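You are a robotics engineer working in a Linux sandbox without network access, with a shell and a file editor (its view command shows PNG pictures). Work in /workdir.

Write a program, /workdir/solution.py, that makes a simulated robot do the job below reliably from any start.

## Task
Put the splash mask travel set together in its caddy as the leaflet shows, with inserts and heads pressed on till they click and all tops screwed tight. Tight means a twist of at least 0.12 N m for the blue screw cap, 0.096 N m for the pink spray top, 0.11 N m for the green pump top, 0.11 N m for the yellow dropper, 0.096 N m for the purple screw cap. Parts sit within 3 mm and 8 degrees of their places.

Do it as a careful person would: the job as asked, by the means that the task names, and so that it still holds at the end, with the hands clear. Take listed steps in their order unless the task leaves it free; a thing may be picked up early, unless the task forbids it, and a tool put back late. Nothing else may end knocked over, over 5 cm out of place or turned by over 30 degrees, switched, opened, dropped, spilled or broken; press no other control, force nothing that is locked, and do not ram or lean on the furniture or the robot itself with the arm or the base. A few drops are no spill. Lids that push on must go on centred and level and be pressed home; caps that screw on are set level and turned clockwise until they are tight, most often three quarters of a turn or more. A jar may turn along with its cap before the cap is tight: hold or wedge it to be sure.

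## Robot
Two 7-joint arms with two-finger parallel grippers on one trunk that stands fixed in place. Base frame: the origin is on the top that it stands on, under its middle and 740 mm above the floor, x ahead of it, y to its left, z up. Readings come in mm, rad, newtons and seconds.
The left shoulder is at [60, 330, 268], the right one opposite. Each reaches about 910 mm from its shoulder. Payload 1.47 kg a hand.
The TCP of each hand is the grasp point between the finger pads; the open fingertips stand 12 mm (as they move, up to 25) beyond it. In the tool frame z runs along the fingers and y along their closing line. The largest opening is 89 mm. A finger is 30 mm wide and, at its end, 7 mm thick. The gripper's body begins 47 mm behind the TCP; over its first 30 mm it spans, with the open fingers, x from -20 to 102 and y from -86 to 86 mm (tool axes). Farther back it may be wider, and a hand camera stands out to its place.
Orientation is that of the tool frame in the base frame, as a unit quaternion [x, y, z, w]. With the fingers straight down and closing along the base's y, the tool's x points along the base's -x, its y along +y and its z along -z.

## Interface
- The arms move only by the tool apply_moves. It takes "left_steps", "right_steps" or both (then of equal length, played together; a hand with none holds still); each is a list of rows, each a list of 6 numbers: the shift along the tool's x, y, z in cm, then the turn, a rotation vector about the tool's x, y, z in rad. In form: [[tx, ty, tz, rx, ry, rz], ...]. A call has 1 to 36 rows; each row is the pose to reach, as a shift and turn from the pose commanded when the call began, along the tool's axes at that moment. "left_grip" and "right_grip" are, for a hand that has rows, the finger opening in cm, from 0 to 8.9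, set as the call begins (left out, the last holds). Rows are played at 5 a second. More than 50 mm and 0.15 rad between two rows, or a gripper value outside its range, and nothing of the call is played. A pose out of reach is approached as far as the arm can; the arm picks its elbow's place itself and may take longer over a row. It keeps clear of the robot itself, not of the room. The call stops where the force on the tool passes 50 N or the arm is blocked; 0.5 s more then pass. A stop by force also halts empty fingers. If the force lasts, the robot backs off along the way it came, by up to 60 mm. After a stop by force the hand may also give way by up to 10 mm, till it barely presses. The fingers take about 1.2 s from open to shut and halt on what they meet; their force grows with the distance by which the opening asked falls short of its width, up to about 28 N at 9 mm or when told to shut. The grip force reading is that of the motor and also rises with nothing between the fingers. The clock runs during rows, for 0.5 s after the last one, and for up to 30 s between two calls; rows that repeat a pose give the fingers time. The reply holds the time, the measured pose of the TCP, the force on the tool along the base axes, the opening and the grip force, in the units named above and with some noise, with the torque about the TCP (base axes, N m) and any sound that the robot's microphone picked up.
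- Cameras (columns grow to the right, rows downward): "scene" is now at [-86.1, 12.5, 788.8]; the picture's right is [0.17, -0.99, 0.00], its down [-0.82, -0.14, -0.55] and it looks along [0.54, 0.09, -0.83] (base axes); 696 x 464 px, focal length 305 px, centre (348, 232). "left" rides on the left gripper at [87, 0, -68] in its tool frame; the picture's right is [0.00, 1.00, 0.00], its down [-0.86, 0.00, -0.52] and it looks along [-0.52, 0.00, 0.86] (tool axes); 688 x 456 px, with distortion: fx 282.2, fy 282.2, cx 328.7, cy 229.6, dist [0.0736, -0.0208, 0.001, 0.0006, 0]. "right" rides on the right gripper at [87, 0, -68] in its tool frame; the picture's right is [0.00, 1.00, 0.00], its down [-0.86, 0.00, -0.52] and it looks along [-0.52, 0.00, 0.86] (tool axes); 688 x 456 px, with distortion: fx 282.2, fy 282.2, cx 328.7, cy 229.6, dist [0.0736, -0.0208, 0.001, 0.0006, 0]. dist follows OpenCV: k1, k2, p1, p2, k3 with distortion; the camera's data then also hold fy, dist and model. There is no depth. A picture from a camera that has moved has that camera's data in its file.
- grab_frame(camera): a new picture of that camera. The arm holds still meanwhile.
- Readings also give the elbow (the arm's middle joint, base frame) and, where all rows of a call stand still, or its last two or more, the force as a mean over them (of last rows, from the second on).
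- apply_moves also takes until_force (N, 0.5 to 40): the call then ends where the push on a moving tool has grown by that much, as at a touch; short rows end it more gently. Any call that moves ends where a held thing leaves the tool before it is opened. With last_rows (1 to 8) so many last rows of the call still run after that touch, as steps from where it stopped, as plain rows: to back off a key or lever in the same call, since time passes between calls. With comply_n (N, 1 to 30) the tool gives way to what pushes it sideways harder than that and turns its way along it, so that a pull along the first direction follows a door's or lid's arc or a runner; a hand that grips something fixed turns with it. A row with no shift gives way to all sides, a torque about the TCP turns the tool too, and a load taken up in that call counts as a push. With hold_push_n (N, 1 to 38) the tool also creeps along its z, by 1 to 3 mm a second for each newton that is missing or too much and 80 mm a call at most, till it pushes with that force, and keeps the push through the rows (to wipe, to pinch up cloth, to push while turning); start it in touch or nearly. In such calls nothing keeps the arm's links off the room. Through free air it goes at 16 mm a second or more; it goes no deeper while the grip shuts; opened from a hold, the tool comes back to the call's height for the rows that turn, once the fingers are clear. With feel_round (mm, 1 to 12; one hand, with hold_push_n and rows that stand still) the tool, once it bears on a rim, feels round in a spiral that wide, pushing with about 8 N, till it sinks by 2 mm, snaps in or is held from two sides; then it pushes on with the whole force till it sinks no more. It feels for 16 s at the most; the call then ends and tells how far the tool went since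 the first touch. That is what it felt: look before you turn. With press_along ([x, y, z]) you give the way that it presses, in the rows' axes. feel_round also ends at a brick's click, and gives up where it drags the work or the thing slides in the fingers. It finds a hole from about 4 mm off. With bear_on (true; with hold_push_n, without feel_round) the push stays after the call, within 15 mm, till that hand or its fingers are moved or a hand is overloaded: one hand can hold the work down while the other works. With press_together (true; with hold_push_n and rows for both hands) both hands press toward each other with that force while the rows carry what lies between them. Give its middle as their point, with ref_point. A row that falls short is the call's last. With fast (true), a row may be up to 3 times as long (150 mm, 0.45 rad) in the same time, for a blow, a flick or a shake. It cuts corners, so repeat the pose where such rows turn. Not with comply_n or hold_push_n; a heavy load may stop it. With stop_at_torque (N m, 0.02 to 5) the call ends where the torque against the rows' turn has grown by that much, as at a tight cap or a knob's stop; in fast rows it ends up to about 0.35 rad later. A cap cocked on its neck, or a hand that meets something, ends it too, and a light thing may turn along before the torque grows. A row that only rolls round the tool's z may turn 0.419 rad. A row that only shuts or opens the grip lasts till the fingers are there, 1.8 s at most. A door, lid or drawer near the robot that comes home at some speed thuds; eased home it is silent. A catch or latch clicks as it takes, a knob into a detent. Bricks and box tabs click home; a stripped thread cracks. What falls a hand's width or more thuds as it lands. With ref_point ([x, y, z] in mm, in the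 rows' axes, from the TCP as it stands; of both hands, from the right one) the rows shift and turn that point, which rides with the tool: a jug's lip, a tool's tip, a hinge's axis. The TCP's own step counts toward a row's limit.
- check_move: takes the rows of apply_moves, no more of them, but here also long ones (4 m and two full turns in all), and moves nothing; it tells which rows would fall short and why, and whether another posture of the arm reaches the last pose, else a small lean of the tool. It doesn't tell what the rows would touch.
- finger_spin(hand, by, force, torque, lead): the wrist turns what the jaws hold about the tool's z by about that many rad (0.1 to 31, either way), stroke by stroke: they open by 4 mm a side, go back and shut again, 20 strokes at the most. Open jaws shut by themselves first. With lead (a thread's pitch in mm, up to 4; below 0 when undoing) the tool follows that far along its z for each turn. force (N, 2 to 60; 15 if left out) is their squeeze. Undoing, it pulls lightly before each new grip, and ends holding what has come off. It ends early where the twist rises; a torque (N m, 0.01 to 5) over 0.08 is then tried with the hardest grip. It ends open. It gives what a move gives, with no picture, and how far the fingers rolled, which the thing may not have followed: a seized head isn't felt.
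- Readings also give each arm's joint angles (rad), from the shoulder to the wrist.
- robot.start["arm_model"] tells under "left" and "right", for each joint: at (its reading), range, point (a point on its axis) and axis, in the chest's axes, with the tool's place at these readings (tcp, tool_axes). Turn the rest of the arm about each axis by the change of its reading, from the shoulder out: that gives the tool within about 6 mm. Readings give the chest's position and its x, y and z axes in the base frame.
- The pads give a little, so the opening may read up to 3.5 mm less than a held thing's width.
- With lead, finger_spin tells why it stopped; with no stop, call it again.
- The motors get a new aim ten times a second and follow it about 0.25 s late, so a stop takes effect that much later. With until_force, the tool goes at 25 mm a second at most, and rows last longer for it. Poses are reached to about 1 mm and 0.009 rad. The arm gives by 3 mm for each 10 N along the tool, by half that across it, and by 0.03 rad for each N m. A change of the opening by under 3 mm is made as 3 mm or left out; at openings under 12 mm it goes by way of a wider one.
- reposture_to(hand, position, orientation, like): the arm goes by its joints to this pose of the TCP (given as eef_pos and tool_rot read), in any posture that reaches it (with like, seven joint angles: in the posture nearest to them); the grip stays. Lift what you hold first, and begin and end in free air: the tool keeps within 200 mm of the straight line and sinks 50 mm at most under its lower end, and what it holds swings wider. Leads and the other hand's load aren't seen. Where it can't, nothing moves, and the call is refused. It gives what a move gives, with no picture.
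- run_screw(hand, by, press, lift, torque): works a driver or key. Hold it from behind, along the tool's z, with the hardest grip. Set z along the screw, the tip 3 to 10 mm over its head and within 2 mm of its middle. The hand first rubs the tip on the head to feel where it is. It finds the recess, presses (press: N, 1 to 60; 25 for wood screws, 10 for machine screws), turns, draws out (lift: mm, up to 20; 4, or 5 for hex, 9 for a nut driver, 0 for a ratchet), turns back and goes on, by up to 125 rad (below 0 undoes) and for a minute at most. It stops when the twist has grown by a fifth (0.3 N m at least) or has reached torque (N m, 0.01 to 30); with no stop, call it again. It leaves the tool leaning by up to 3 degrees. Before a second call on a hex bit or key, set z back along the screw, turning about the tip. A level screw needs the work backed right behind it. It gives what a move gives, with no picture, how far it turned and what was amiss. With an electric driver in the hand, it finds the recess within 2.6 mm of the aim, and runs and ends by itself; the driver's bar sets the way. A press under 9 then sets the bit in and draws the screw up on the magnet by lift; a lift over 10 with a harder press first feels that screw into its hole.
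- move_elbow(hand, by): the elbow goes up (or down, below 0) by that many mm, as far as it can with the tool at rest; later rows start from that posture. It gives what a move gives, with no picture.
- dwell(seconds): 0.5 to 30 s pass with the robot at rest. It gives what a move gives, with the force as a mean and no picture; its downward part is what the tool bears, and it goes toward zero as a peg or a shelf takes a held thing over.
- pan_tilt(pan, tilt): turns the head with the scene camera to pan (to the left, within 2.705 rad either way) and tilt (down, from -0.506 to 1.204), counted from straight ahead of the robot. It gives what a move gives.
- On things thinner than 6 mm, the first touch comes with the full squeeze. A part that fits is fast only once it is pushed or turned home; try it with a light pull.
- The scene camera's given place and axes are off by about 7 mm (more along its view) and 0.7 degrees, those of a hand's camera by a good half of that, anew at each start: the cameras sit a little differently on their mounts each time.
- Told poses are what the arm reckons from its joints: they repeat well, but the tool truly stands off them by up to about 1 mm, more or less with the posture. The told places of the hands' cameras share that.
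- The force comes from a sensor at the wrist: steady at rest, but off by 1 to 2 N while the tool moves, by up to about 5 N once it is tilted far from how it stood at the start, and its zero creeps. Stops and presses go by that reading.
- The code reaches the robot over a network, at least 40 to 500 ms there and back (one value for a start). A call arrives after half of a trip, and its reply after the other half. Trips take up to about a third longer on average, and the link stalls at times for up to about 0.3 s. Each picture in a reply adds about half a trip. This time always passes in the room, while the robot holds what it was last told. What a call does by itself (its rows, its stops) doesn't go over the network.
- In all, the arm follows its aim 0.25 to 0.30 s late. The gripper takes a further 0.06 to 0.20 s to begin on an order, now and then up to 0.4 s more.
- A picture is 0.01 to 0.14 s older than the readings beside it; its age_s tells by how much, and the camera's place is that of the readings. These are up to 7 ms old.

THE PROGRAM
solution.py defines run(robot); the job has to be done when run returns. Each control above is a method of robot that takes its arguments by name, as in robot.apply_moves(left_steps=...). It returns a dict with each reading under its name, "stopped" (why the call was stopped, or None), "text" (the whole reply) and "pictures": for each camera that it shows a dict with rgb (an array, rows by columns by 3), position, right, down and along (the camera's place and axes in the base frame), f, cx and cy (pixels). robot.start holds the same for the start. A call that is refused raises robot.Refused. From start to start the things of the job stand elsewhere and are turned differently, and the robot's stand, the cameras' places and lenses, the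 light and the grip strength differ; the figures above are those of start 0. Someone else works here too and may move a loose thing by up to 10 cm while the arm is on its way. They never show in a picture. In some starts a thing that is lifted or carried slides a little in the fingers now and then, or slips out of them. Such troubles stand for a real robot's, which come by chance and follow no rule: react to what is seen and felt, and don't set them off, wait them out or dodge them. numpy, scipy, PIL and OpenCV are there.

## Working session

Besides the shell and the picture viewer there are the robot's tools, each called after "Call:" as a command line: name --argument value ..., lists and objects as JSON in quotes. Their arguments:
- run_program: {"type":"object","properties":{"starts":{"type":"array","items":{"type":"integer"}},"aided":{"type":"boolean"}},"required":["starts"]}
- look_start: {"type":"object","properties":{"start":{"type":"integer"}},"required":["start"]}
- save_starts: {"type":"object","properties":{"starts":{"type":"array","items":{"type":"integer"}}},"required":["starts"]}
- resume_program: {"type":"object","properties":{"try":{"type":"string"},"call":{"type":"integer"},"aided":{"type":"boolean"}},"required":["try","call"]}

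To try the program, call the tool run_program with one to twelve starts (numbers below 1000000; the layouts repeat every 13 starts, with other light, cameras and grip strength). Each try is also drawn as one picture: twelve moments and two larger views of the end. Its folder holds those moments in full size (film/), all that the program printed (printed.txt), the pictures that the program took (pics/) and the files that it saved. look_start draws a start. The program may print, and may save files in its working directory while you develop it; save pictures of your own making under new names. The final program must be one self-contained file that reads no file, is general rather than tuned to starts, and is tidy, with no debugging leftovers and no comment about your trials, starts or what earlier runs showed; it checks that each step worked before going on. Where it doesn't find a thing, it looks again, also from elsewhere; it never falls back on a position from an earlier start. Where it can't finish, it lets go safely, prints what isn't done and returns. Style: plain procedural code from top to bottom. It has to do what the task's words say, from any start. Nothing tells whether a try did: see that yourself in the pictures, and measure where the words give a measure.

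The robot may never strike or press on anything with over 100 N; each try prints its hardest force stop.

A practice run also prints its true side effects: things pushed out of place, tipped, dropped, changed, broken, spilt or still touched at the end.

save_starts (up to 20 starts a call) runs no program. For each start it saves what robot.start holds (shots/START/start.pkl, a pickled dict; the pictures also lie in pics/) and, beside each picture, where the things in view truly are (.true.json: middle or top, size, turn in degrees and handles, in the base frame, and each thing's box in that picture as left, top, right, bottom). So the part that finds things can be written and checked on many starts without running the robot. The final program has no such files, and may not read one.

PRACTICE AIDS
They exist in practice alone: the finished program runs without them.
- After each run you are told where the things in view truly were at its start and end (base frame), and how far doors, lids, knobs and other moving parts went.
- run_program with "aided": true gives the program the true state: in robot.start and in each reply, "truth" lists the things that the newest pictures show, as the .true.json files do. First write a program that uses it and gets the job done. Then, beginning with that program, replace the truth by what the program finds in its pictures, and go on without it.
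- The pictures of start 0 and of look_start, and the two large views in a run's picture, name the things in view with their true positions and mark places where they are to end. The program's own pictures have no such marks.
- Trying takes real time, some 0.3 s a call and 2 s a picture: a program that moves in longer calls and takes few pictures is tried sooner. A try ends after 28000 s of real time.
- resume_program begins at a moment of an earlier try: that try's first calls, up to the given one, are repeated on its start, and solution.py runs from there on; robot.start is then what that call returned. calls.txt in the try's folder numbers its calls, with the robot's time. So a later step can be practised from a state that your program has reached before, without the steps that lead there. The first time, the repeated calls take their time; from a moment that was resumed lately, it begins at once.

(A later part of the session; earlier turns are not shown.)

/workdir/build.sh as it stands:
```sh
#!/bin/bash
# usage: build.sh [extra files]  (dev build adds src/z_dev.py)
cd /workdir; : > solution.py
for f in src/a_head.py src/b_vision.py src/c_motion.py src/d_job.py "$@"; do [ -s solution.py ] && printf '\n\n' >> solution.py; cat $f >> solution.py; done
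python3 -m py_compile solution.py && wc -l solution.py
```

Call:
resume_program --try "runs/036_start309" --call 411 --aided true

```text
start 309: the program crashed; ended at 731 s after 1 calls; force stops 0; side effects: travel spatula is still touched; picture: runs/037_start309/film.png
truly, at the start (base frame, mm): blue travel bottle middle [503.0, -150.0, 54.0], turned 90.0 degrees; pink travel bottle middle [383.0, -280.0, 51.0], turned 90.0 degrees; green travel bottle middle [503.0, -220.0, 51.0], turned 90.0 degrees; yellow travel bottle middle [383.0, -140.0, 41.0], turned 90.0 degrees; purple travel bottle middle [383.0, -210.0, 41.0], turned 90.0 degrees; small funnel middle [341.0, 382.0, 69.0], turned 90.0 degrees; cream spatula middle [407.0, 382.0, 84.0], turned 90.0 degrees; blue flow reducer middle [405.0, 222.0, 64.0], turned 90.0 degrees; yellow dropper wiper middle [405.0, 274.0, 64.0], turned 90.0 degrees; purple ball insert middle [405.0, 326.0, 67.0], turned 90.0 degrees; blue screw cap middle [508.0, 210.0, 22.0], turned 90.0 degrees; pink spray top middle [341.0, 222.0, 60.0], turned 90.0 degrees; green pump top middle [341.0, 274.0, 58.0], turned 90.0 degrees; yellow dropper middle [341.0, 326.0, 73.0], turned 90.0 degrees; purple screw cap middle [508.0, 270.0, 25.0], turned 90.0 degrees; pink spray hood middle [508.0, 330.0, 21.0], turned 90.0 degrees
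truly, at the end (base frame, mm): blue travel bottle middle [412.0, -35.0, 62.0], turned 88.0 degrees; pink travel bottle middle [412.0, 27.0, 59.0], turned 88.0 degrees; green travel bottle middle [412.0, 89.0, 59.0], turned 89.0 degrees; purple travel bottle middle [474.0, 27.0, 49.0], turned 88.0 degrees; small funnel middle [341.0, 382.0, 69.0], turned 90.0 degrees; cream spatula middle [406.0, 382.0, 84.0], turned 90.0 degrees; blue screw cap middle [412.0, -35.0, 108.0], turned 15.0 degrees; pink spray top middle [412.0, 27.0, 84.0], turned 26.0 degrees; green pump top middle [412.0, 89.0, 82.0], turned 87.0 degrees; yellow dropper middle [474.0, -35.0, 78.0], turned 81.0 degrees; purple screw cap middle [474.0, 27.0, 85.0], turned 29.0 degrees; pink spray hood middle [412.0, 27.0, 120.0], turned 70.0 degrees; white pump head middle [419.0, 89.0, 123.0], turned 91.0 degrees; travel set board middle [433.0, 40.0, 32.0], turned 90.0 degrees; travel caddy middle [443.0, 40.0, 24.0], turned 90.0 degrees
730.4 [405.6, 382.9, 128.8] F [0.0, -0.4, 1.1] T [0.06, 0.0, -0.02] op 4.0 grip 25.9 None ["left joints allow a turn about the tool's z of: [2.094, -4.712]"] [([406.0, 382.0, 84.0], 0)]
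Traceback (most recent call last):
  File "solution.py", line 7, in run
    show(robot.grab_frame(camera='left'))
    ~~~~^^^^^^^^^^^^^^^^^^^^^^^^^^^^^^^^^
  File "solution.py", line 3, in show
    print(r['time'], r['left_eef_pos'], 'F', r['left_force'], 'T', r['left_torque'], 'op', r['left_opening'], 'grip', r['left_grip_force'], r.get('stopped'),
          ~^^^^^^^^
KeyError: 'time'
```

```bash
cd /workdir; cat > solution.py <<'E'
def run(robot):
    def show(r):
        print(r['time'], r['left_eef_pos'], 'F', r['left_force'], 'T', r['left_torque'], 'op', r['left_opening'], 'grip', r['left_grip_force'], r.get('stopped'),
              [l[-90:] for l in r['text'].split('\n') if not l.startswith(('time','left','right_','chest','head','truth'))][:4])
    show(robot.start)
    for k in range(3):
        show(robot.apply_moves(left_steps=[[0, 0, -2.5, 0, 0, 0]]))
    print([(t['centre'], t['tilt']) for t in robot.grab_frame(camera='left').get('truth', []) if 'spatula' in t['name']])
E
```

```text
(no output)
```

Call:
resume_program --try "runs/036_start309" --call 411 --aided true

```text
start 309: the program ran to its end; ended at 734 s after 4 calls; force stops 0; side effects: travel spatula is still touched; picture: runs/038_start309/film.png
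truly, at the start (base frame, mm): blue travel bottle middle [503.0, -150.0, 54.0], turned 90.0 degrees; pink travel bottle middle [383.0, -280.0, 51.0], turned 90.0 degrees; green travel bottle middle [503.0, -220.0, 51.0], turned 90.0 degrees; yellow travel bottle middle [383.0, -140.0, 41.0], turned 90.0 degrees; purple travel bottle middle [383.0, -210.0, 41.0], turned 90.0 degrees; small funnel middle [341.0, 382.0, 69.0], turned 90.0 degrees; cream spatula middle [407.0, 382.0, 84.0], turned 90.0 degrees; blue flow reducer middle [405.0, 222.0, 64.0], turned 90.0 degrees; yellow dropper wiper middle [405.0, 274.0, 64.0], turned 90.0 degrees; purple ball insert middle [405.0, 326.0, 67.0], turned 90.0 degrees; blue screw cap middle [508.0, 210.0, 22.0], turned 90.0 degrees; pink spray top middle [341.0, 222.0, 60.0], turned 90.0 degrees; green pump top middle [341.0, 274.0, 58.0], turned 90.0 degrees; yellow dropper middle [341.0, 326.0, 73.0], turned 90.0 degrees; purple screw cap middle [508.0, 270.0, 25.0], turned 90.0 degrees; pink spray hood middle [508.0, 330.0, 21.0], turned 90.0 degrees
truly, at the end (base frame, mm): blue travel bottle middle [412.0, -35.0, 62.0], turned 88.0 degrees; pink travel bottle middle [412.0, 27.0, 59.0], turned 88.0 degrees; green travel bottle middle [412.0, 89.0, 59.0], turned 89.0 degrees; purple travel bottle middle [474.0, 27.0, 49.0], turned 88.0 degrees; small funnel middle [341.0, 382.0, 69.0], turned 90.0 degrees; cream spatula middle [406.0, 382.0, 159.0], turned 90.0 degrees; blue screw cap middle [412.0, -35.0, 108.0], turned 15.0 degrees; pink spray top middle [412.0, 27.0, 84.0], turned 26.0 degrees; green pump top middle [412.0, 89.0, 82.0], turned 87.0 degrees; yellow dropper middle [474.0, -35.0, 78.0], turned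 81.0 degrees; purple screw cap middle [474.0, 27.0, 85.0], turned 29.0 degrees; pink spray hood middle [412.0, 27.0, 120.0], turned 70.0 degrees; white pump head middle [419.0, 89.0, 123.0], turned 91.0 degrees; travel set board middle [433.0, 40.0, 32.0], turned 90.0 degrees; travel caddy middle [443.0, 40.0, 24.0], turned 90.0 degrees
730.4 [405.6, 382.9, 128.8] F [0.0, -0.4, 1.1] T [0.06, 0.0, -0.02] op 4.0 grip 25.9 None []
731.4 [405.1, 383.1, 153.9] F [0.1, -0.5, 1.0] T [0.07, 0.01, -0.03] op 4.0 grip 25.7 None []
732.4 [405.4, 383.0, 178.2] F [0.1, -0.6, 0.5] T [0.09, 0.02, -0.02] op 4.0 grip 26.0 None []
733.4 [405.6, 382.8, 203.4] F [0.1, -0.5, 0.9] T [0.08, 0.0, -0.02] op 4.0 grip 25.9 None []
[([406.0, 382.0, 159.0], 0)]
```

```bash
cd /workdir; cat > solution.py <<'E'
def run(robot):
    r = robot.start
    print(r['time'], r['left_eef_pos'], 'F', r['left_force'], 'op', r['left_opening'], 'grip', r['left_grip_force'], r.get('stopped'),
          [l[-200:] for l in r['text'].split('\n') if not l.startswith(('time','left','right_','chest','head','truth'))][:4])
    print([(t['centre'], t['tilt']) for t in robot.grab_frame(camera='left').get('truth', []) if 'spatula' in t['name']])
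E
```

```text
(no output)
```

Call:
resume_program --try "runs/036_start309" --call 412 --aided true

```text
start 309: the program ran to its end; ended at 732 s after 1 calls; force stops 0; side effects: travel spatula is still touched; picture: runs/039_start309/film.png
truly, at the start (base frame, mm): blue travel bottle middle [503.0, -150.0, 54.0], turned 90.0 degrees; pink travel bottle middle [383.0, -280.0, 51.0], turned 90.0 degrees; green travel bottle middle [503.0, -220.0, 51.0], turned 90.0 degrees; yellow travel bottle middle [383.0, -140.0, 41.0], turned 90.0 degrees; purple travel bottle middle [383.0, -210.0, 41.0], turned 90.0 degrees; small funnel middle [341.0, 382.0, 69.0], turned 90.0 degrees; cream spatula middle [407.0, 382.0, 84.0], turned 90.0 degrees; blue flow reducer middle [405.0, 222.0, 64.0], turned 90.0 degrees; yellow dropper wiper middle [405.0, 274.0, 64.0], turned 90.0 degrees; purple ball insert middle [405.0, 326.0, 67.0], turned 90.0 degrees; blue screw cap middle [508.0, 210.0, 22.0], turned 90.0 degrees; pink spray top middle [341.0, 222.0, 60.0], turned 90.0 degrees; green pump top middle [341.0, 274.0, 58.0], turned 90.0 degrees; yellow dropper middle [341.0, 326.0, 73.0], turned 90.0 degrees; purple screw cap middle [508.0, 270.0, 25.0], turned 90.0 degrees; pink spray hood middle [508.0, 330.0, 21.0], turned 90.0 degrees
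truly, at the end (base frame, mm): blue travel bottle middle [412.0, -35.0, 62.0], turned 88.0 degrees; pink travel bottle middle [412.0, 27.0, 59.0], turned 88.0 degrees; green travel bottle middle [412.0, 89.0, 59.0], turned 89.0 degrees; purple travel bottle middle [474.0, 27.0, 49.0], turned 88.0 degrees; small funnel middle [341.0, 382.0, 69.0], turned 90.0 degrees; cream spatula middle [406.0, 382.0, 191.0], turned 90.0 degrees; blue screw cap middle [412.0, -35.0, 108.0], turned 15.0 degrees; pink spray top middle [412.0, 27.0, 84.0], turned 26.0 degrees; green pump top middle [412.0, 89.0, 82.0], turned 87.0 degrees; yellow dropper middle [474.0, -35.0, 78.0], turned 81.0 degrees; purple screw cap middle [474.0, 27.0, 85.0], turned 29.0 degrees; pink spray hood middle [412.0, 27.0, 120.0], turned 70.0 degrees; white pump head middle [419.0, 89.0, 123.0], turned 91.0 degrees; travel set board middle [433.0, 40.0, 32.0], turned 90.0 degrees; travel caddy middle [443.0, 40.0, 24.0], turned 90.0 degrees
731.8 [405.5, 382.8, 235.7] F [0.1, -0.5, 0.9] op 4.0 grip 26.1 None []
[([406.0, 382.0, 191.0], 0)]
```

Call:
resume_program --try "runs/036_start309" --call 413 --aided true

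```text
start 309: the program ran to its end; ended at 733 s after 1 calls; force stops 0; side effects: travel spatula is still touched; picture: runs/040_start309/film.png
truly, at the start (base frame, mm): blue travel bottle middle [503.0, -150.0, 54.0], turned 90.0 degrees; pink travel bottle middle [383.0, -280.0, 51.0], turned 90.0 degrees; green travel bottle middle [503.0, -220.0, 51.0], turned 90.0 degrees; yellow travel bottle middle [383.0, -140.0, 41.0], turned 90.0 degrees; purple travel bottle middle [383.0, -210.0, 41.0], turned 90.0 degrees; small funnel middle [341.0, 382.0, 69.0], turned 90.0 degrees; cream spatula middle [407.0, 382.0, 84.0], turned 90.0 degrees; blue flow reducer middle [405.0, 222.0, 64.0], turned 90.0 degrees; yellow dropper wiper middle [405.0, 274.0, 64.0], turned 90.0 degrees; purple ball insert middle [405.0, 326.0, 67.0], turned 90.0 degrees; blue screw cap middle [508.0, 210.0, 22.0], turned 90.0 degrees; pink spray top middle [341.0, 222.0, 60.0], turned 90.0 degrees; green pump top middle [341.0, 274.0, 58.0], turned 90.0 degrees; yellow dropper middle [341.0, 326.0, 73.0], turned 90.0 degrees; purple screw cap middle [508.0, 270.0, 25.0], turned 90.0 degrees; pink spray hood middle [508.0, 330.0, 21.0], turned 90.0 degrees
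truly, at the end (base frame, mm): blue travel bottle middle [412.0, -35.0, 62.0], turned 88.0 degrees; pink travel bottle middle [412.0, 27.0, 59.0], turned 88.0 degrees; green travel bottle middle [412.0, 89.0, 59.0], turned 89.0 degrees; purple travel bottle middle [474.0, 27.0, 49.0], turned 88.0 degrees; small funnel middle [341.0, 382.0, 69.0], turned 90.0 degrees; cream spatula middle [406.0, 382.0, 195.0], turned 90.0 degrees; blue screw cap middle [412.0, -35.0, 108.0], turned 15.0 degrees; pink spray top middle [412.0, 27.0, 84.0], turned 26.0 degrees; green pump top middle [412.0, 89.0, 82.0], turned 87.0 degrees; yellow dropper middle [474.0, -35.0, 78.0], turned 81.0 degrees; purple screw cap middle [474.0, 27.0, 85.0], turned 29.0 degrees; pink spray hood middle [412.0, 27.0, 120.0], turned 70.0 degrees; white pump head middle [419.0, 89.0, 123.0], turned 91.0 degrees; travel set board middle [433.0, 40.0, 32.0], turned 90.0 degrees; travel caddy middle [443.0, 40.0, 24.0], turned 90.0 degrees
732.8 [405.4, 382.9, 240.0] F [-0.1, -0.5, 0.7] op 4.0 grip 26.1 None []
[([406.0, 382.0, 195.0], 0)]
```

```bash
cd /workdir; ./build.sh; cmp solution.py runs/036_start300/solution.py && echo identical
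```

```text
1258 solution.py
identical
```

Call:
run_program --starts '[400,401,402,403,404,405,406,407,408,409,410,411]' --aided false

```text
start 400: the program ran to its end; ended at 826 s after 499 calls; force stops 0; side effects: none; picture: runs/041_start400/film.png
truly, at the start (base frame, mm): blue travel bottle middle [503.0, -150.0, 54.0], turned 90.0 degrees; pink travel bottle middle [383.0, -280.0, 51.0], turned 90.0 degrees; green travel bottle middle [503.0, -220.0, 51.0], turned 90.0 degrees; yellow travel bottle middle [383.0, -140.0, 41.0], turned 90.0 degrees; purple travel bottle middle [383.0, -210.0, 41.0], turned 90.0 degrees; small funnel middle [341.0, 382.0, 69.0], turned 90.0 degrees; cream spatula middle [407.0, 382.0, 84.0], turned 90.0 degrees; blue flow reducer middle [405.0, 222.0, 64.0], turned 90.0 degrees; yellow dropper wiper middle [405.0, 274.0, 64.0], turned 90.0 degrees; purple ball insert middle [405.0, 326.0, 67.0], turned 90.0 degrees; blue screw cap middle [508.0, 210.0, 22.0], turned 90.0 degrees; pink spray top middle [341.0, 222.0, 60.0], turned 90.0 degrees; green pump top middle [341.0, 274.0, 58.0], turned 90.0 degrees; yellow dropper middle [341.0, 326.0, 73.0], turned 90.0 degrees; purple screw cap middle [508.0, 270.0, 25.0], turned 90.0 degrees; pink spray hood middle [508.0, 330.0, 21.0], turned 90.0 degrees
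truly, at the end (base frame, mm): blue travel bottle middle [412.0, -36.0, 62.0], turned 88.0 degrees; pink travel bottle middle [413.0, 26.0, 59.0], turned 89.0 degrees; green travel bottle middle [412.0, 88.0, 59.0], turned 88.0 degrees; yellow travel bottle middle [474.0, -36.0, 49.0], turned 90.0 degrees; purple travel bottle middle [474.0, 26.0, 49.0], turned 88.0 degrees; small funnel middle [474.0, 88.0, 45.0], turned 90.0 degrees; cream spatula middle [444.0, 130.0, 60.0], turned 0.0 degrees; blue screw cap middle [412.0, -36.0, 108.0], turned 17.0 degrees; pink spray top middle [413.0, 26.0, 84.0], turned 25.0 degrees; green pump top middle [412.0, 88.0, 82.0], turned -30.0 degrees; yellow dropper middle [474.0, -36.0, 78.0], turned 86.0 degrees; purple screw cap middle [474.0, 26.0, 85.0], turned 31.0 degrees; pink spray hood middle [413.0, 26.0, 120.0], turned 90.0 degrees; white pump head middle [419.0, 88.0, 123.0], turned 90.0 degrees; travel set board middle [433.0, 40.0, 32.0], turned 90.0 degrees; travel caddy middle [443.0, 39.0, 24.0], turned 90.0 degrees
The travel set is put together.

start 401: the program ran to its end; ended at 813 s after 444 calls; force stops 0; side effects: none; picture: runs/041_start401/film.png
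truly, at the start (base frame, mm): blue travel bottle middle [503.0, -150.0, 54.0], turned 90.0 degrees; pink travel bottle middle [383.0, -280.0, 51.0], turned 90.0 degrees; green travel bottle middle [503.0, -220.0, 51.0], turned 90.0 degrees; yellow travel bottle middle [383.0, -140.0, 41.0], turned 90.0 degrees; purple travel bottle middle [383.0, -210.0, 41.0], turned 90.0 degrees; small funnel middle [341.0, 382.0, 69.0], turned 90.0 degrees; cream spatula middle [407.0, 382.0, 84.0], turned 90.0 degrees; blue flow reducer middle [405.0, 222.0, 64.0], turned 90.0 degrees; yellow dropper wiper middle [405.0, 274.0, 64.0], turned 90.0 degrees; purple ball insert middle [405.0, 326.0, 67.0], turned 90.0 degrees; blue screw cap middle [508.0, 210.0, 22.0], turned 90.0 degrees; pink spray top middle [341.0, 222.0, 60.0], turned 90.0 degrees; green pump top middle [341.0, 274.0, 58.0], turned 90.0 degrees; yellow dropper middle [341.0, 326.0, 73.0], turned 90.0 degrees; purple screw cap middle [508.0, 270.0, 25.0], turned 90.0 degrees; pink spray hood middle [508.0, 330.0, 21.0], turned 90.0 degrees
truly, at the end (base frame, mm): blue travel bottle middle [412.0, -35.0, 62.0], turned 88.0 degrees; pink travel bottle middle [412.0, 27.0, 59.0], turned 88.0 degrees; green travel bottle middle [413.0, 89.0, 59.0], turned 89.0 degrees; yellow travel bottle middle [474.0, -35.0, 49.0], turned 88.0 degrees; purple travel bottle middle [474.0, 27.0, 49.0], turned 88.0 degrees; small funnel middle [474.0, 89.0, 45.0], turned 90.0 degrees; cream spatula middle [444.0, 132.0, 60.0], turned -180.0 degrees; blue screw cap middle [412.0, -35.0, 108.0], turned 16.0 degrees; pink spray top middle [412.0, 27.0, 84.0], turned 25.0 degrees; green pump top middle [413.0, 89.0, 82.0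], turned 91.0 degrees; yellow dropper middle [474.0, -35.0, 78.0], turned 84.0 degrees; purple screw cap middle [474.0, 27.0, 85.0], turned 27.0 degrees; pink spray hood middle [412.0, 27.0, 120.0], turned 90.0 degrees; white pump head middle [419.0, 89.0, 123.0], turned 90.0 degrees; travel set board middle [433.0, 40.0, 32.0], turned 90.0 degrees; travel caddy middle [443.0, 40.0, 24.0], turned 90.0 degrees
The travel set is put together.

start 402: the program ran to its end; ended at 765 s after 440 calls; force stops 0; side effects: none; picture: runs/041_start402/film.png
truly, at the start (base frame, mm): blue travel bottle middle [503.0, -150.0, 54.0], turned 90.0 degrees; pink travel bottle middle [383.0, -280.0, 51.0], turned 90.0 degrees; green travel bottle middle [503.0, -220.0, 51.0], turned 90.0 degrees; yellow travel bottle middle [383.0, -140.0, 41.0], turned 90.0 degrees; purple travel bottle middle [383.0, -210.0, 41.0], turned 90.0 degrees; small funnel middle [341.0, 382.0, 69.0], turned 90.0 degrees; cream spatula middle [407.0, 382.0, 84.0], turned 90.0 degrees; blue flow reducer middle [405.0, 222.0, 64.0], turned 90.0 degrees; yellow dropper wiper middle [405.0, 274.0, 64.0], turned 90.0 degrees; purple ball insert middle [405.0, 326.0, 67.0], turned 90.0 degrees; blue screw cap middle [508.0, 210.0, 22.0], turned 90.0 degrees; pink spray top middle [341.0, 222.0, 60.0], turned 90.0 degrees; green pump top middle [341.0, 274.0, 58.0], turned 90.0 degrees; yellow dropper middle [341.0, 326.0, 73.0], turned 90.0 degrees; purple screw cap middle [508.0, 270.0, 25.0], turned 90.0 degrees; pink spray hood middle [508.0, 330.0, 21.0], turned 90.0 degrees
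truly, at the end (base frame, mm): blue travel bottle middle [412.0, -35.0, 62.0], turned 88.0 degrees; pink travel bottle middle [412.0, 27.0, 59.0], turned 88.0 degrees; green travel bottle middle [412.0, 89.0, 59.0], turned 89.0 degrees; yellow travel bottle middle [474.0, -35.0, 49.0], turned 88.0 degrees; purple travel bottle middle [474.0, 27.0, 49.0], turned 88.0 degrees; small funnel middle [475.0, 89.0, 45.0], turned 90.0 degrees; cream spatula middle [444.0, 130.0, 60.0], turned 0.0 degrees; blue screw cap middle [412.0, -35.0, 108.0], turned 17.0 degrees; pink spray top middle [412.0, 27.0, 84.0], turned 23.0 degrees; green pump top middle [412.0, 89.0, 82.0], turned -29.0 degrees; yellow dropper middle [474.0, -35.0, 78.0], turned 81.0 degrees; purple screw cap middle [474.0, 27.0, 85.0], turned 28.0 degrees; pink spray hood middle [412.0, 27.0, 120.0], turned 90.0 degrees; white pump head middle [419.0, 89.0, 123.0], turned 91.0 degrees; travel set board middle [433.0, 40.0, 32.0], turned 90.0 degrees; travel caddy middle [443.0, 40.0, 24.0], turned 90.0 degrees
The travel set is put together.

start 403: the program ran to its end; ended at 866 s after 504 calls; force stops 0; side effects: none; picture: runs/041_start403/film.png
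truly, at the start (base frame, mm): blue travel bottle middle [503.0, -150.0, 54.0], turned 90.0 degrees; pink travel bottle middle [383.0, -280.0, 51.0], turned 90.0 degrees; green travel bottle middle [503.0, -220.0, 51.0], turned 90.0 degrees; yellow travel bottle middle [383.0, -140.0, 41.0], turned 90.0 degrees; purple travel bottle middle [383.0, -210.0, 41.0], turned 90.0 degrees; small funnel middle [341.0, 382.0, 69.0], turned 90.0 degrees; cream spatula middle [407.0, 382.0, 84.0], turned 90.0 degrees; blue flow reducer middle [405.0, 222.0, 64.0], turned 90.0 degrees; yellow dropper wiper middle [405.0, 274.0, 64.0], turned 90.0 degrees; purple ball insert middle [405.0, 326.0, 67.0], turned 90.0 degrees; blue screw cap middle [508.0, 210.0, 22.0], turned 90.0 degrees; pink spray top middle [341.0, 222.0, 60.0], turned 90.0 degrees; green pump top middle [341.0, 274.0, 58.0], turned 90.0 degrees; yellow dropper middle [341.0, 326.0, 73.0], turned 90.0 degrees; purple screw cap middle [508.0, 270.0, 25.0], turned 90.0 degrees; pink spray hood middle [508.0, 330.0, 21.0], turned 90.0 degrees
truly, at the end (base frame, mm): blue travel bottle middle [412.0, -35.0, 62.0], turned 88.0 degrees; pink travel bottle middle [412.0, 27.0, 59.0], turned 89.0 degrees; green travel bottle middle [412.0, 89.0, 59.0], turned 88.0 degrees; yellow travel bottle middle [474.0, -35.0, 49.0], turned 88.0 degrees; purple travel bottle middle [474.0, 27.0, 49.0], turned 88.0 degrees; small funnel middle [474.0, 89.0, 45.0], turned 90.0 degrees; cream spatula middle [442.0, 130.0, 60.0], turned 180.0 degrees; blue screw cap middle [412.0, -35.0, 108.0], turned 9.0 degrees; pink spray top middle [412.0, 27.0, 84.0], turned 24.0 degrees; green pump top middle [412.0, 89.0, 82.0],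 turned 92.0 degrees; yellow dropper middle [474.0, -35.0, 78.0], turned 77.0 degrees; purple screw cap middle [474.0, 27.0, 85.0], turned 24.0 degrees; pink spray hood middle [412.0, 27.0, 120.0], turned 90.0 degrees; white pump head middle [418.0, 89.0, 123.0], turned 90.0 degrees; travel set board middle [433.0, 40.0, 32.0], turned 90.0 degrees; travel caddy middle [443.0, 40.0, 24.0], turned 90.0 degrees
The travel set is put together.

start 404: the program ran to its end; ended at 727 s after 460 calls; force stops 0; side effects: none; picture: runs/041_start404/film.png
truly, at the start (base frame, mm): blue travel bottle middle [503.0, -250.0, 54.0], turned 90.0 degrees; pink travel bottle middle [383.0, -380.0, 51.0], turned 90.0 degrees; green travel bottle middle [503.0, -320.0, 51.0], turned 90.0 degrees; yellow travel bottle middle [383.0, -240.0, 41.0], turned 90.0 degrees; purple travel bottle middle [383.0, -310.0, 41.0], turned 90.0 degrees; small funnel middle [341.0, 282.0, 69.0], turned 90.0 degrees; cream spatula middle [407.0, 282.0, 84.0], turned 90.0 degrees; blue flow reducer middle [405.0, 122.0, 64.0], turned 90.0 degrees; yellow dropper wiper middle [405.0, 174.0, 64.0], turned 90.0 degrees; purple ball insert middle [405.0, 226.0, 67.0], turned 90.0 degrees; blue screw cap middle [508.0, 110.0, 22.0], turned 90.0 degrees; pink spray top middle [341.0, 122.0, 60.0], turned 90.0 degrees; green pump top middle [341.0, 174.0, 58.0], turned 90.0 degrees; yellow dropper middle [341.0, 226.0, 73.0], turned 90.0 degrees; purple screw cap middle [508.0, 170.0, 25.0], turned 90.0 degrees; pink spray hood middle [508.0, 230.0, 21.0], turned 90.0 degrees
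truly, at the end (base frame, mm): blue travel bottle middle [412.0, -135.0, 62.0], turned 88.0 degrees; pink travel bottle middle [412.0, -73.0, 59.0], turned 88.0 degrees; green travel bottle middle [413.0, -12.0, 59.0], turned 89.0 degrees; yellow travel bottle middle [474.0, -135.0, 49.0], turned 88.0 degrees; purple travel bottle middle [474.0, -73.0, 49.0], turned 88.0 degrees; small funnel middle [474.0, -11.0, 45.0], turned 90.0 degrees; cream spatula middle [444.0, 31.0, 60.0], turned 180.0 degrees; blue screw cap middle [412.0, -135.0, 108.0], turned 11.0 degrees; pink spray top middle [412.0, -73.0, 84.0], turned 19.0 degrees; green pump top middle [413.0, -12.0, 82.0], turned 81.0 degrees; yellow dropper middle [474.0, -135.0, 78.0], turned 76.0 degrees; purple screw cap middle [474.0, -73.0, 85.0], turned 21.0 degrees; pink spray hood middle [412.0, -73.0, 120.0], turned 90.0 degrees; white pump head middle [419.0, -12.0, 123.0], turned 90.0 degrees; travel caddy middle [443.0, -60.0, 24.0], turned 90.0 degrees; travel set board middle [433.0, -60.0, 32.0], turned 90.0 degrees
The travel set is put together.

start 405: the program ran to its end; ended at 889 s after 502 calls; force stops 0; side effects: none; picture: runs/041_start405/film.png
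truly, at the start (base frame, mm): blue travel bottle middle [503.0, -150.0, 54.0], turned 90.0 degrees; pink travel bottle middle [383.0, -280.0, 51.0], turned 90.0 degrees; green travel bottle middle [503.0, -220.0, 51.0], turned 90.0 degrees; yellow travel bottle middle [383.0, -140.0, 41.0], turned 90.0 degrees; purple travel bottle middle [383.0, -210.0, 41.0], turned 90.0 degrees; small funnel middle [341.0, 382.0, 69.0], turned 90.0 degrees; cream spatula middle [407.0, 382.0, 84.0], turned 90.0 degrees; blue flow reducer middle [405.0, 222.0, 64.0], turned 90.0 degrees; yellow dropper wiper middle [405.0, 274.0, 64.0], turned 90.0 degrees; purple ball insert middle [405.0, 326.0, 67.0], turned 90.0 degrees; blue screw cap middle [508.0, 210.0, 22.0], turned 90.0 degrees; pink spray top middle [341.0, 222.0, 60.0], turned 90.0 degrees; green pump top middle [341.0, 274.0, 58.0], turned 90.0 degrees; yellow dropper middle [341.0, 326.0, 73.0], turned 90.0 degrees; purple screw cap middle [508.0, 270.0, 25.0], turned 90.0 degrees; pink spray hood middle [508.0, 330.0, 21.0], turned 90.0 degrees
truly, at the end (base frame, mm): blue travel bottle middle [412.0, -35.0, 62.0], turned 88.0 degrees; pink travel bottle middle [412.0, 27.0, 59.0], turned 88.0 degrees; green travel bottle middle [412.0, 88.0, 59.0], turned 89.0 degrees; yellow travel bottle middle [474.0, -35.0, 49.0], turned 88.0 degrees; purple travel bottle middle [474.0, 27.0, 49.0], turned 88.0 degrees; small funnel middle [474.0, 89.0, 45.0], turned 90.0 degrees; cream spatula middle [443.0, 130.0, 60.0], turned 180.0 degrees; blue screw cap middle [412.0, -35.0, 108.0], turned 18.0 degrees; pink spray top middle [412.0, 27.0, 84.0], turned 26.0 degrees; green pump top middle [412.0, 88.0, 82.0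], turned 90.0 degrees; yellow dropper middle [474.0, -35.0, 78.0], turned 82.0 degrees; purple screw cap middle [474.0, 27.0, 85.0], turned 31.0 degrees; pink spray hood middle [412.0, 27.0, 120.0], turned 90.0 degrees; white pump head middle [419.0, 88.0, 123.0], turned 91.0 degrees; travel set board middle [433.0, 40.0, 32.0], turned 90.0 degrees; travel caddy middle [443.0, 40.0, 24.0], turned 90.0 degrees
The travel set is put together.

start 406: the program ran to its end; ended at 745 s after 470 calls; force stops 0; side effects: none; picture: runs/041_start406/film.png
truly, at the start (base frame, mm): blue travel bottle middle [503.0, -150.0, 54.0], turned 90.0 degrees; pink travel bottle middle [383.0, -280.0, 51.0], turned 90.0 degrees; green travel bottle middle [503.0, -220.0, 51.0], turned 90.0 degrees; yellow travel bottle middle [383.0, -140.0, 41.0], turned 90.0 degrees; purple travel bottle middle [383.0, -210.0, 41.0], turned 90.0 degrees; small funnel middle [341.0, 382.0, 69.0], turned 90.0 degrees; cream spatula middle [407.0, 382.0, 84.0], turned 90.0 degrees; blue flow reducer middle [405.0, 222.0, 64.0], turned 90.0 degrees; yellow dropper wiper middle [405.0, 274.0, 64.0], turned 90.0 degrees; purple ball insert middle [405.0, 326.0, 67.0], turned 90.0 degrees; blue screw cap middle [508.0, 210.0, 22.0], turned 90.0 degrees; pink spray top middle [341.0, 222.0, 60.0], turned 90.0 degrees; green pump top middle [341.0, 274.0, 58.0], turned 90.0 degrees; yellow dropper middle [341.0, 326.0, 73.0], turned 90.0 degrees; purple screw cap middle [508.0, 270.0, 25.0], turned 90.0 degrees; pink spray hood middle [508.0, 330.0, 21.0], turned 90.0 degrees
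truly, at the end (base frame, mm): blue travel bottle middle [412.0, -35.0, 62.0], turned 87.0 degrees; pink travel bottle middle [412.0, 26.0, 59.0], turned 89.0 degrees; green travel bottle middle [412.0, 89.0, 59.0], turned 89.0 degrees; yellow travel bottle middle [474.0, -36.0, 49.0], turned 89.0 degrees; purple travel bottle middle [474.0, 26.0, 49.0], turned 88.0 degrees; small funnel middle [474.0, 88.0, 45.0], turned 90.0 degrees; cream spatula middle [443.0, 130.0, 60.0], turned 180.0 degrees; blue screw cap middle [412.0, -35.0, 108.0], turned 19.0 degrees; pink spray top middle [412.0, 26.0, 84.0], turned 29.0 degrees; green pump top middle [412.0, 89.0, 82.0], turned 93.0 degrees; yellow dropper middle [474.0, -36.0, 78.0], turned 81.0 degrees; purple screw cap middle [474.0, 26.0, 85.0], turned 30.0 degrees; pink spray hood middle [412.0, 26.0, 120.0], turned 91.0 degrees; white pump head middle [419.0, 89.0, 123.0], turned 90.0 degrees; travel set board middle [433.0, 40.0, 32.0], turned 90.0 degrees; travel caddy middle [443.0, 39.0, 24.0], turned 90.0 degrees
The travel set is put together.

start 407: the program ran to its end; ended at 859 s after 479 calls; force stops 0; side effects: none; picture: runs/041_start407/film.png
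truly, at the start (base frame, mm): blue travel bottle middle [503.0, -150.0, 54.0], turned 90.0 degrees; pink travel bottle middle [383.0, -280.0, 51.0], turned 90.0 degrees; green travel bottle middle [503.0, -220.0, 51.0], turned 90.0 degrees; yellow travel bottle middle [383.0, -140.0, 41.0], turned 90.0 degrees; purple travel bottle middle [383.0, -210.0, 41.0], turned 90.0 degrees; small funnel middle [341.0, 382.0, 69.0], turned 90.0 degrees; cream spatula middle [407.0, 382.0, 84.0], turned 90.0 degrees; blue flow reducer middle [405.0, 222.0, 64.0], turned 90.0 degrees; yellow dropper wiper middle [405.0, 274.0, 64.0], turned 90.0 degrees; purple ball insert middle [405.0, 326.0, 67.0], turned 90.0 degrees; blue screw cap middle [508.0, 210.0, 22.0], turned 90.0 degrees; pink spray top middle [341.0, 222.0, 60.0], turned 90.0 degrees; green pump top middle [341.0, 274.0, 58.0], turned 90.0 degrees; yellow dropper middle [341.0, 326.0, 73.0], turned 90.0 degrees; purple screw cap middle [508.0, 270.0, 25.0], turned 90.0 degrees; pink spray hood middle [508.0, 330.0, 21.0], turned 90.0 degrees
truly, at the end (base frame, mm): blue travel bottle middle [412.0, -35.0, 62.0], turned 88.0 degrees; pink travel bottle middle [412.0, 27.0, 59.0], turned 88.0 degrees; green travel bottle middle [412.0, 89.0, 59.0], turned 88.0 degrees; yellow travel bottle middle [474.0, -35.0, 49.0], turned 88.0 degrees; purple travel bottle middle [474.0, 27.0, 49.0], turned 88.0 degrees; small funnel middle [474.0, 89.0, 45.0], turned 90.0 degrees; cream spatula middle [443.0, 130.0, 60.0], turned 180.0 degrees; blue screw cap middle [412.0, -35.0, 108.0], turned 3.0 degrees; pink spray top middle [412.0, 27.0, 84.0], turned 24.0 degrees; green pump top middle [412.0, 89.0, 82.0],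 turned 91.0 degrees; yellow dropper middle [474.0, -35.0, 78.0], turned 82.0 degrees; purple screw cap middle [474.0, 27.0, 85.0], turned 47.0 degrees; pink spray hood middle [412.0, 27.0, 120.0], turned 90.0 degrees; white pump head middle [418.0, 89.0, 123.0], turned 89.0 degrees; travel set board middle [433.0, 40.0, 32.0], turned 90.0 degrees; travel caddy middle [443.0, 40.0, 24.0], turned 90.0 degrees
The travel set is put together.

start 408: the program ran to its end; ended at 872 s after 506 calls; force stops 0; side effects: none; picture: runs/041_start408/film.png
truly, at the start (base frame, mm): blue travel bottle middle [503.0, -150.0, 54.0], turned 90.0 degrees; pink travel bottle middle [383.0, -280.0, 51.0], turned 90.0 degrees; green travel bottle middle [503.0, -220.0, 51.0], turned 90.0 degrees; yellow travel bottle middle [383.0, -140.0, 41.0], turned 90.0 degrees; purple travel bottle middle [383.0, -210.0, 41.0], turned 90.0 degrees; small funnel middle [341.0, 382.0, 69.0], turned 90.0 degrees; cream spatula middle [407.0, 382.0, 84.0], turned 90.0 degrees; blue flow reducer middle [405.0, 222.0, 64.0], turned 90.0 degrees; yellow dropper wiper middle [405.0, 274.0, 64.0], turned 90.0 degrees; purple ball insert middle [405.0, 326.0, 67.0], turned 90.0 degrees; blue screw cap middle [508.0, 210.0, 22.0], turned 90.0 degrees; pink spray top middle [341.0, 222.0, 60.0], turned 90.0 degrees; green pump top middle [341.0, 274.0, 58.0], turned 90.0 degrees; yellow dropper middle [341.0, 326.0, 73.0], turned 90.0 degrees; purple screw cap middle [508.0, 270.0, 25.0], turned 90.0 degrees; pink spray hood middle [508.0, 330.0, 21.0], turned 90.0 degrees
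truly, at the end (base frame, mm): blue travel bottle middle [412.0, -35.0, 62.0], turned 88.0 degrees; pink travel bottle middle [412.0, 26.0, 59.0], turned 89.0 degrees; green travel bottle middle [412.0, 89.0, 59.0], turned 88.0 degrees; yellow travel bottle middle [474.0, -35.0, 49.0], turned 88.0 degrees; purple travel bottle middle [474.0, 27.0, 49.0], turned 88.0 degrees; small funnel middle [474.0, 89.0, 45.0], turned 89.0 degrees; cream spatula middle [443.0, 130.0, 60.0], turned 180.0 degrees; blue screw cap middle [412.0, -35.0, 108.0], turned 19.0 degrees; pink spray top middle [412.0, 26.0, 84.0], turned 26.0 degrees; green pump top middle [412.0, 89.0, 82.0], turned 95.0 degrees; yellow dropper middle [474.0, -35.0, 78.0], turned 79.0 degrees; purple screw cap middle [474.0, 27.0, 85.0], turned 33.0 degrees; pink spray hood middle [412.0, 26.0, 120.0], turned 92.0 degrees; white pump head middle [418.0, 89.0, 123.0], turned 90.0 degrees; travel set board middle [433.0, 40.0, 32.0], turned 90.0 degrees; travel caddy middle [443.0, 40.0, 24.0], turned 90.0 degrees
The travel set is put together.

start 409: the program ran to its end; ended at 792 s after 432 calls; force stops 0; side effects: none; picture: runs/041_start409/film.png
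truly, at the start (base frame, mm): blue travel bottle middle [503.0, -150.0, 54.0], turned 90.0 degrees; pink travel bottle middle [383.0, -280.0, 51.0], turned 90.0 degrees; green travel bottle middle [503.0, -220.0, 51.0], turned 90.0 degrees; yellow travel bottle middle [383.0, -140.0, 41.0], turned 90.0 degrees; purple travel bottle middle [383.0, -210.0, 41.0], turned 90.0 degrees; small funnel middle [341.0, 382.0, 69.0], turned 90.0 degrees; cream spatula middle [407.0, 382.0, 84.0], turned 90.0 degrees; blue flow reducer middle [405.0, 222.0, 64.0], turned 90.0 degrees; yellow dropper wiper middle [405.0, 274.0, 64.0], turned 90.0 degrees; purple ball insert middle [405.0, 326.0, 67.0], turned 90.0 degrees; blue screw cap middle [508.0, 210.0, 22.0], turned 90.0 degrees; pink spray top middle [341.0, 222.0, 60.0], turned 90.0 degrees; green pump top middle [341.0, 274.0, 58.0], turned 90.0 degrees; yellow dropper middle [341.0, 326.0, 73.0], turned 90.0 degrees; purple screw cap middle [508.0, 270.0, 25.0], turned 90.0 degrees; pink spray hood middle [508.0, 330.0, 21.0], turned 90.0 degrees
truly, at the end (base frame, mm): blue travel bottle middle [412.0, -35.0, 62.0], turned 88.0 degrees; pink travel bottle middle [412.0, 27.0, 59.0], turned 89.0 degrees; green travel bottle middle [412.0, 89.0, 59.0], turned 88.0 degrees; yellow travel bottle middle [474.0, -35.0, 49.0], turned 88.0 degrees; purple travel bottle middle [474.0, 27.0, 49.0], turned 88.0 degrees; small funnel middle [474.0, 89.0, 45.0], turned 90.0 degrees; cream spatula middle [443.0, 130.0, 60.0], turned 180.0 degrees; blue screw cap middle [412.0, -35.0, 108.0], turned 19.0 degrees; pink spray top middle [412.0, 27.0, 84.0], turned 25.0 degrees; green pump top middle [412.0, 89.0, 82.0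], turned 89.0 degrees; yellow dropper middle [474.0, -35.0, 78.0], turned 84.0 degrees; purple screw cap middle [474.0, 27.0, 85.0], turned 26.0 degrees; pink spray hood middle [412.0, 27.0, 120.0], turned 90.0 degrees; white pump head middle [419.0, 89.0, 123.0], turned 90.0 degrees; travel set board middle [433.0, 40.0, 32.0], turned 90.0 degrees; travel caddy middle [443.0, 40.0, 24.0], turned 90.0 degrees
The travel set is put together.

start 410: the program ran to its end; ended at 1043 s after 538 calls; force stops 0; side effects: none; picture: runs/041_start410/film.png
truly, at the start (base frame, mm): blue travel bottle middle [503.0, -250.0, 54.0], turned 90.0 degrees; pink travel bottle middle [383.0, -380.0, 51.0], turned 90.0 degrees; green travel bottle middle [503.0, -320.0, 51.0], turned 90.0 degrees; yellow travel bottle middle [383.0, -240.0, 41.0], turned 90.0 degrees; purple travel bottle middle [383.0, -310.0, 41.0], turned 90.0 degrees; small funnel middle [341.0, 282.0, 69.0], turned 90.0 degrees; cream spatula middle [407.0, 282.0, 84.0], turned 90.0 degrees; blue flow reducer middle [405.0, 122.0, 64.0], turned 90.0 degrees; yellow dropper wiper middle [405.0, 174.0, 64.0], turned 90.0 degrees; purple ball insert middle [405.0, 226.0, 67.0], turned 90.0 degrees; blue screw cap middle [508.0, 110.0, 22.0], turned 90.0 degrees; pink spray top middle [341.0, 122.0, 60.0], turned 90.0 degrees; green pump top middle [341.0, 174.0, 58.0], turned 90.0 degrees; yellow dropper middle [341.0, 226.0, 73.0], turned 90.0 degrees; purple screw cap middle [508.0, 170.0, 25.0], turned 90.0 degrees; pink spray hood middle [508.0, 230.0, 21.0], turned 90.0 degrees
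truly, at the end (base frame, mm): blue travel bottle middle [413.0, -135.0, 62.0], turned 88.0 degrees; pink travel bottle middle [412.0, -73.0, 59.0], turned 88.0 degrees; green travel bottle middle [412.0, -11.0, 59.0], turned 90.0 degrees; yellow travel bottle middle [475.0, -135.0, 49.0], turned 88.0 degrees; purple travel bottle middle [475.0, -73.0, 49.0], turned 88.0 degrees; small funnel middle [475.0, -11.0, 45.0], turned 90.0 degrees; cream spatula middle [444.0, 31.0, 60.0], turned -180.0 degrees; blue screw cap middle [413.0, -135.0, 108.0], turned 9.0 degrees; pink spray top middle [412.0, -73.0, 84.0], turned 18.0 degrees; green pump top middle [412.0, -11.0, 82.0], turned 76.0 degrees; yellow dropper middle [475.0, -135.0, 78.0], turned 77.0 degrees; purple screw cap middle [475.0, -73.0, 85.0], turned 21.0 degrees; pink spray hood middle [412.0, -73.0, 120.0], turned 90.0 degrees; white pump head middle [418.0, -11.0, 123.0], turned 91.0 degrees; travel caddy middle [443.0, -60.0, 24.0], turned 90.0 degrees; travel set board middle [433.0, -60.0, 32.0], turned 90.0 degrees
The travel set is put together.

start 411: the program ran to its end; ended at 2553 s after 1204 calls; force stops 0; side effects: none; picture: runs/041_start411/film.png
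truly, at the start (base frame, mm): blue travel bottle middle [503.0, -150.0, 54.0], turned 90.0 degrees; pink travel bottle middle [383.0, -280.0, 51.0], turned 90.0 degrees; green travel bottle middle [503.0, -220.0, 51.0], turned 90.0 degrees; yellow travel bottle middle [383.0, -140.0, 41.0], turned 90.0 degrees; purple travel bottle middle [383.0, -210.0, 41.0], turned 90.0 degrees; small funnel middle [341.0, 382.0, 69.0], turned 90.0 degrees; cream spatula middle [407.0, 382.0, 84.0], turned 90.0 degrees; blue flow reducer middle [405.0, 222.0, 64.0], turned 90.0 degrees; yellow dropper wiper middle [405.0, 274.0, 64.0], turned 90.0 degrees; purple ball insert middle [405.0, 326.0, 67.0], turned 90.0 degrees; blue screw cap middle [508.0, 210.0, 22.0], turned 90.0 degrees; pink spray top middle [341.0, 222.0, 60.0], turned 90.0 degrees; green pump top middle [341.0, 274.0, 58.0], turned 90.0 degrees; yellow dropper middle [341.0, 326.0, 73.0], turned 90.0 degrees; purple screw cap middle [508.0, 270.0, 25.0], turned 90.0 degrees; pink spray hood middle [508.0, 330.0, 21.0], turned 90.0 degrees
truly, at the end (base frame, mm): blue travel bottle middle [411.0, -35.0, 62.0], turned 87.0 degrees; pink travel bottle middle [412.0, 27.0, 59.0], turned 89.0 degrees; green travel bottle middle [412.0, 89.0, 59.0], turned 88.0 degrees; purple travel bottle middle [474.0, 27.0, 49.0], turned 88.0 degrees; small funnel middle [341.0, 382.0, 69.0], turned 90.0 degrees; cream spatula middle [407.0, 382.0, 84.0], turned 90.0 degrees; blue screw cap middle [411.0, -35.0, 108.0], turned 16.0 degrees; pink spray top middle [412.0, 27.0, 84.0], turned 26.0 degrees; green pump top middle [412.0, 89.0, 82.0], turned 92.0 degrees; yellow dropper middle [473.0, -35.0, 78.0], turned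 81.0 degrees; purple screw cap middle [474.0, 27.0, 85.0], turned 29.0 degrees; pink spray hood middle [412.0, 27.0, 120.0], turned 90.0 degrees; white pump head middle [419.0, 89.0, 123.0], turned 91.0 degrees; travel set board middle [433.0, 40.0, 32.0], turned 90.0 degrees; travel caddy middle [443.0, 40.0, 24.0], turned 90.0 degrees
Not done: spatula, funnel
```

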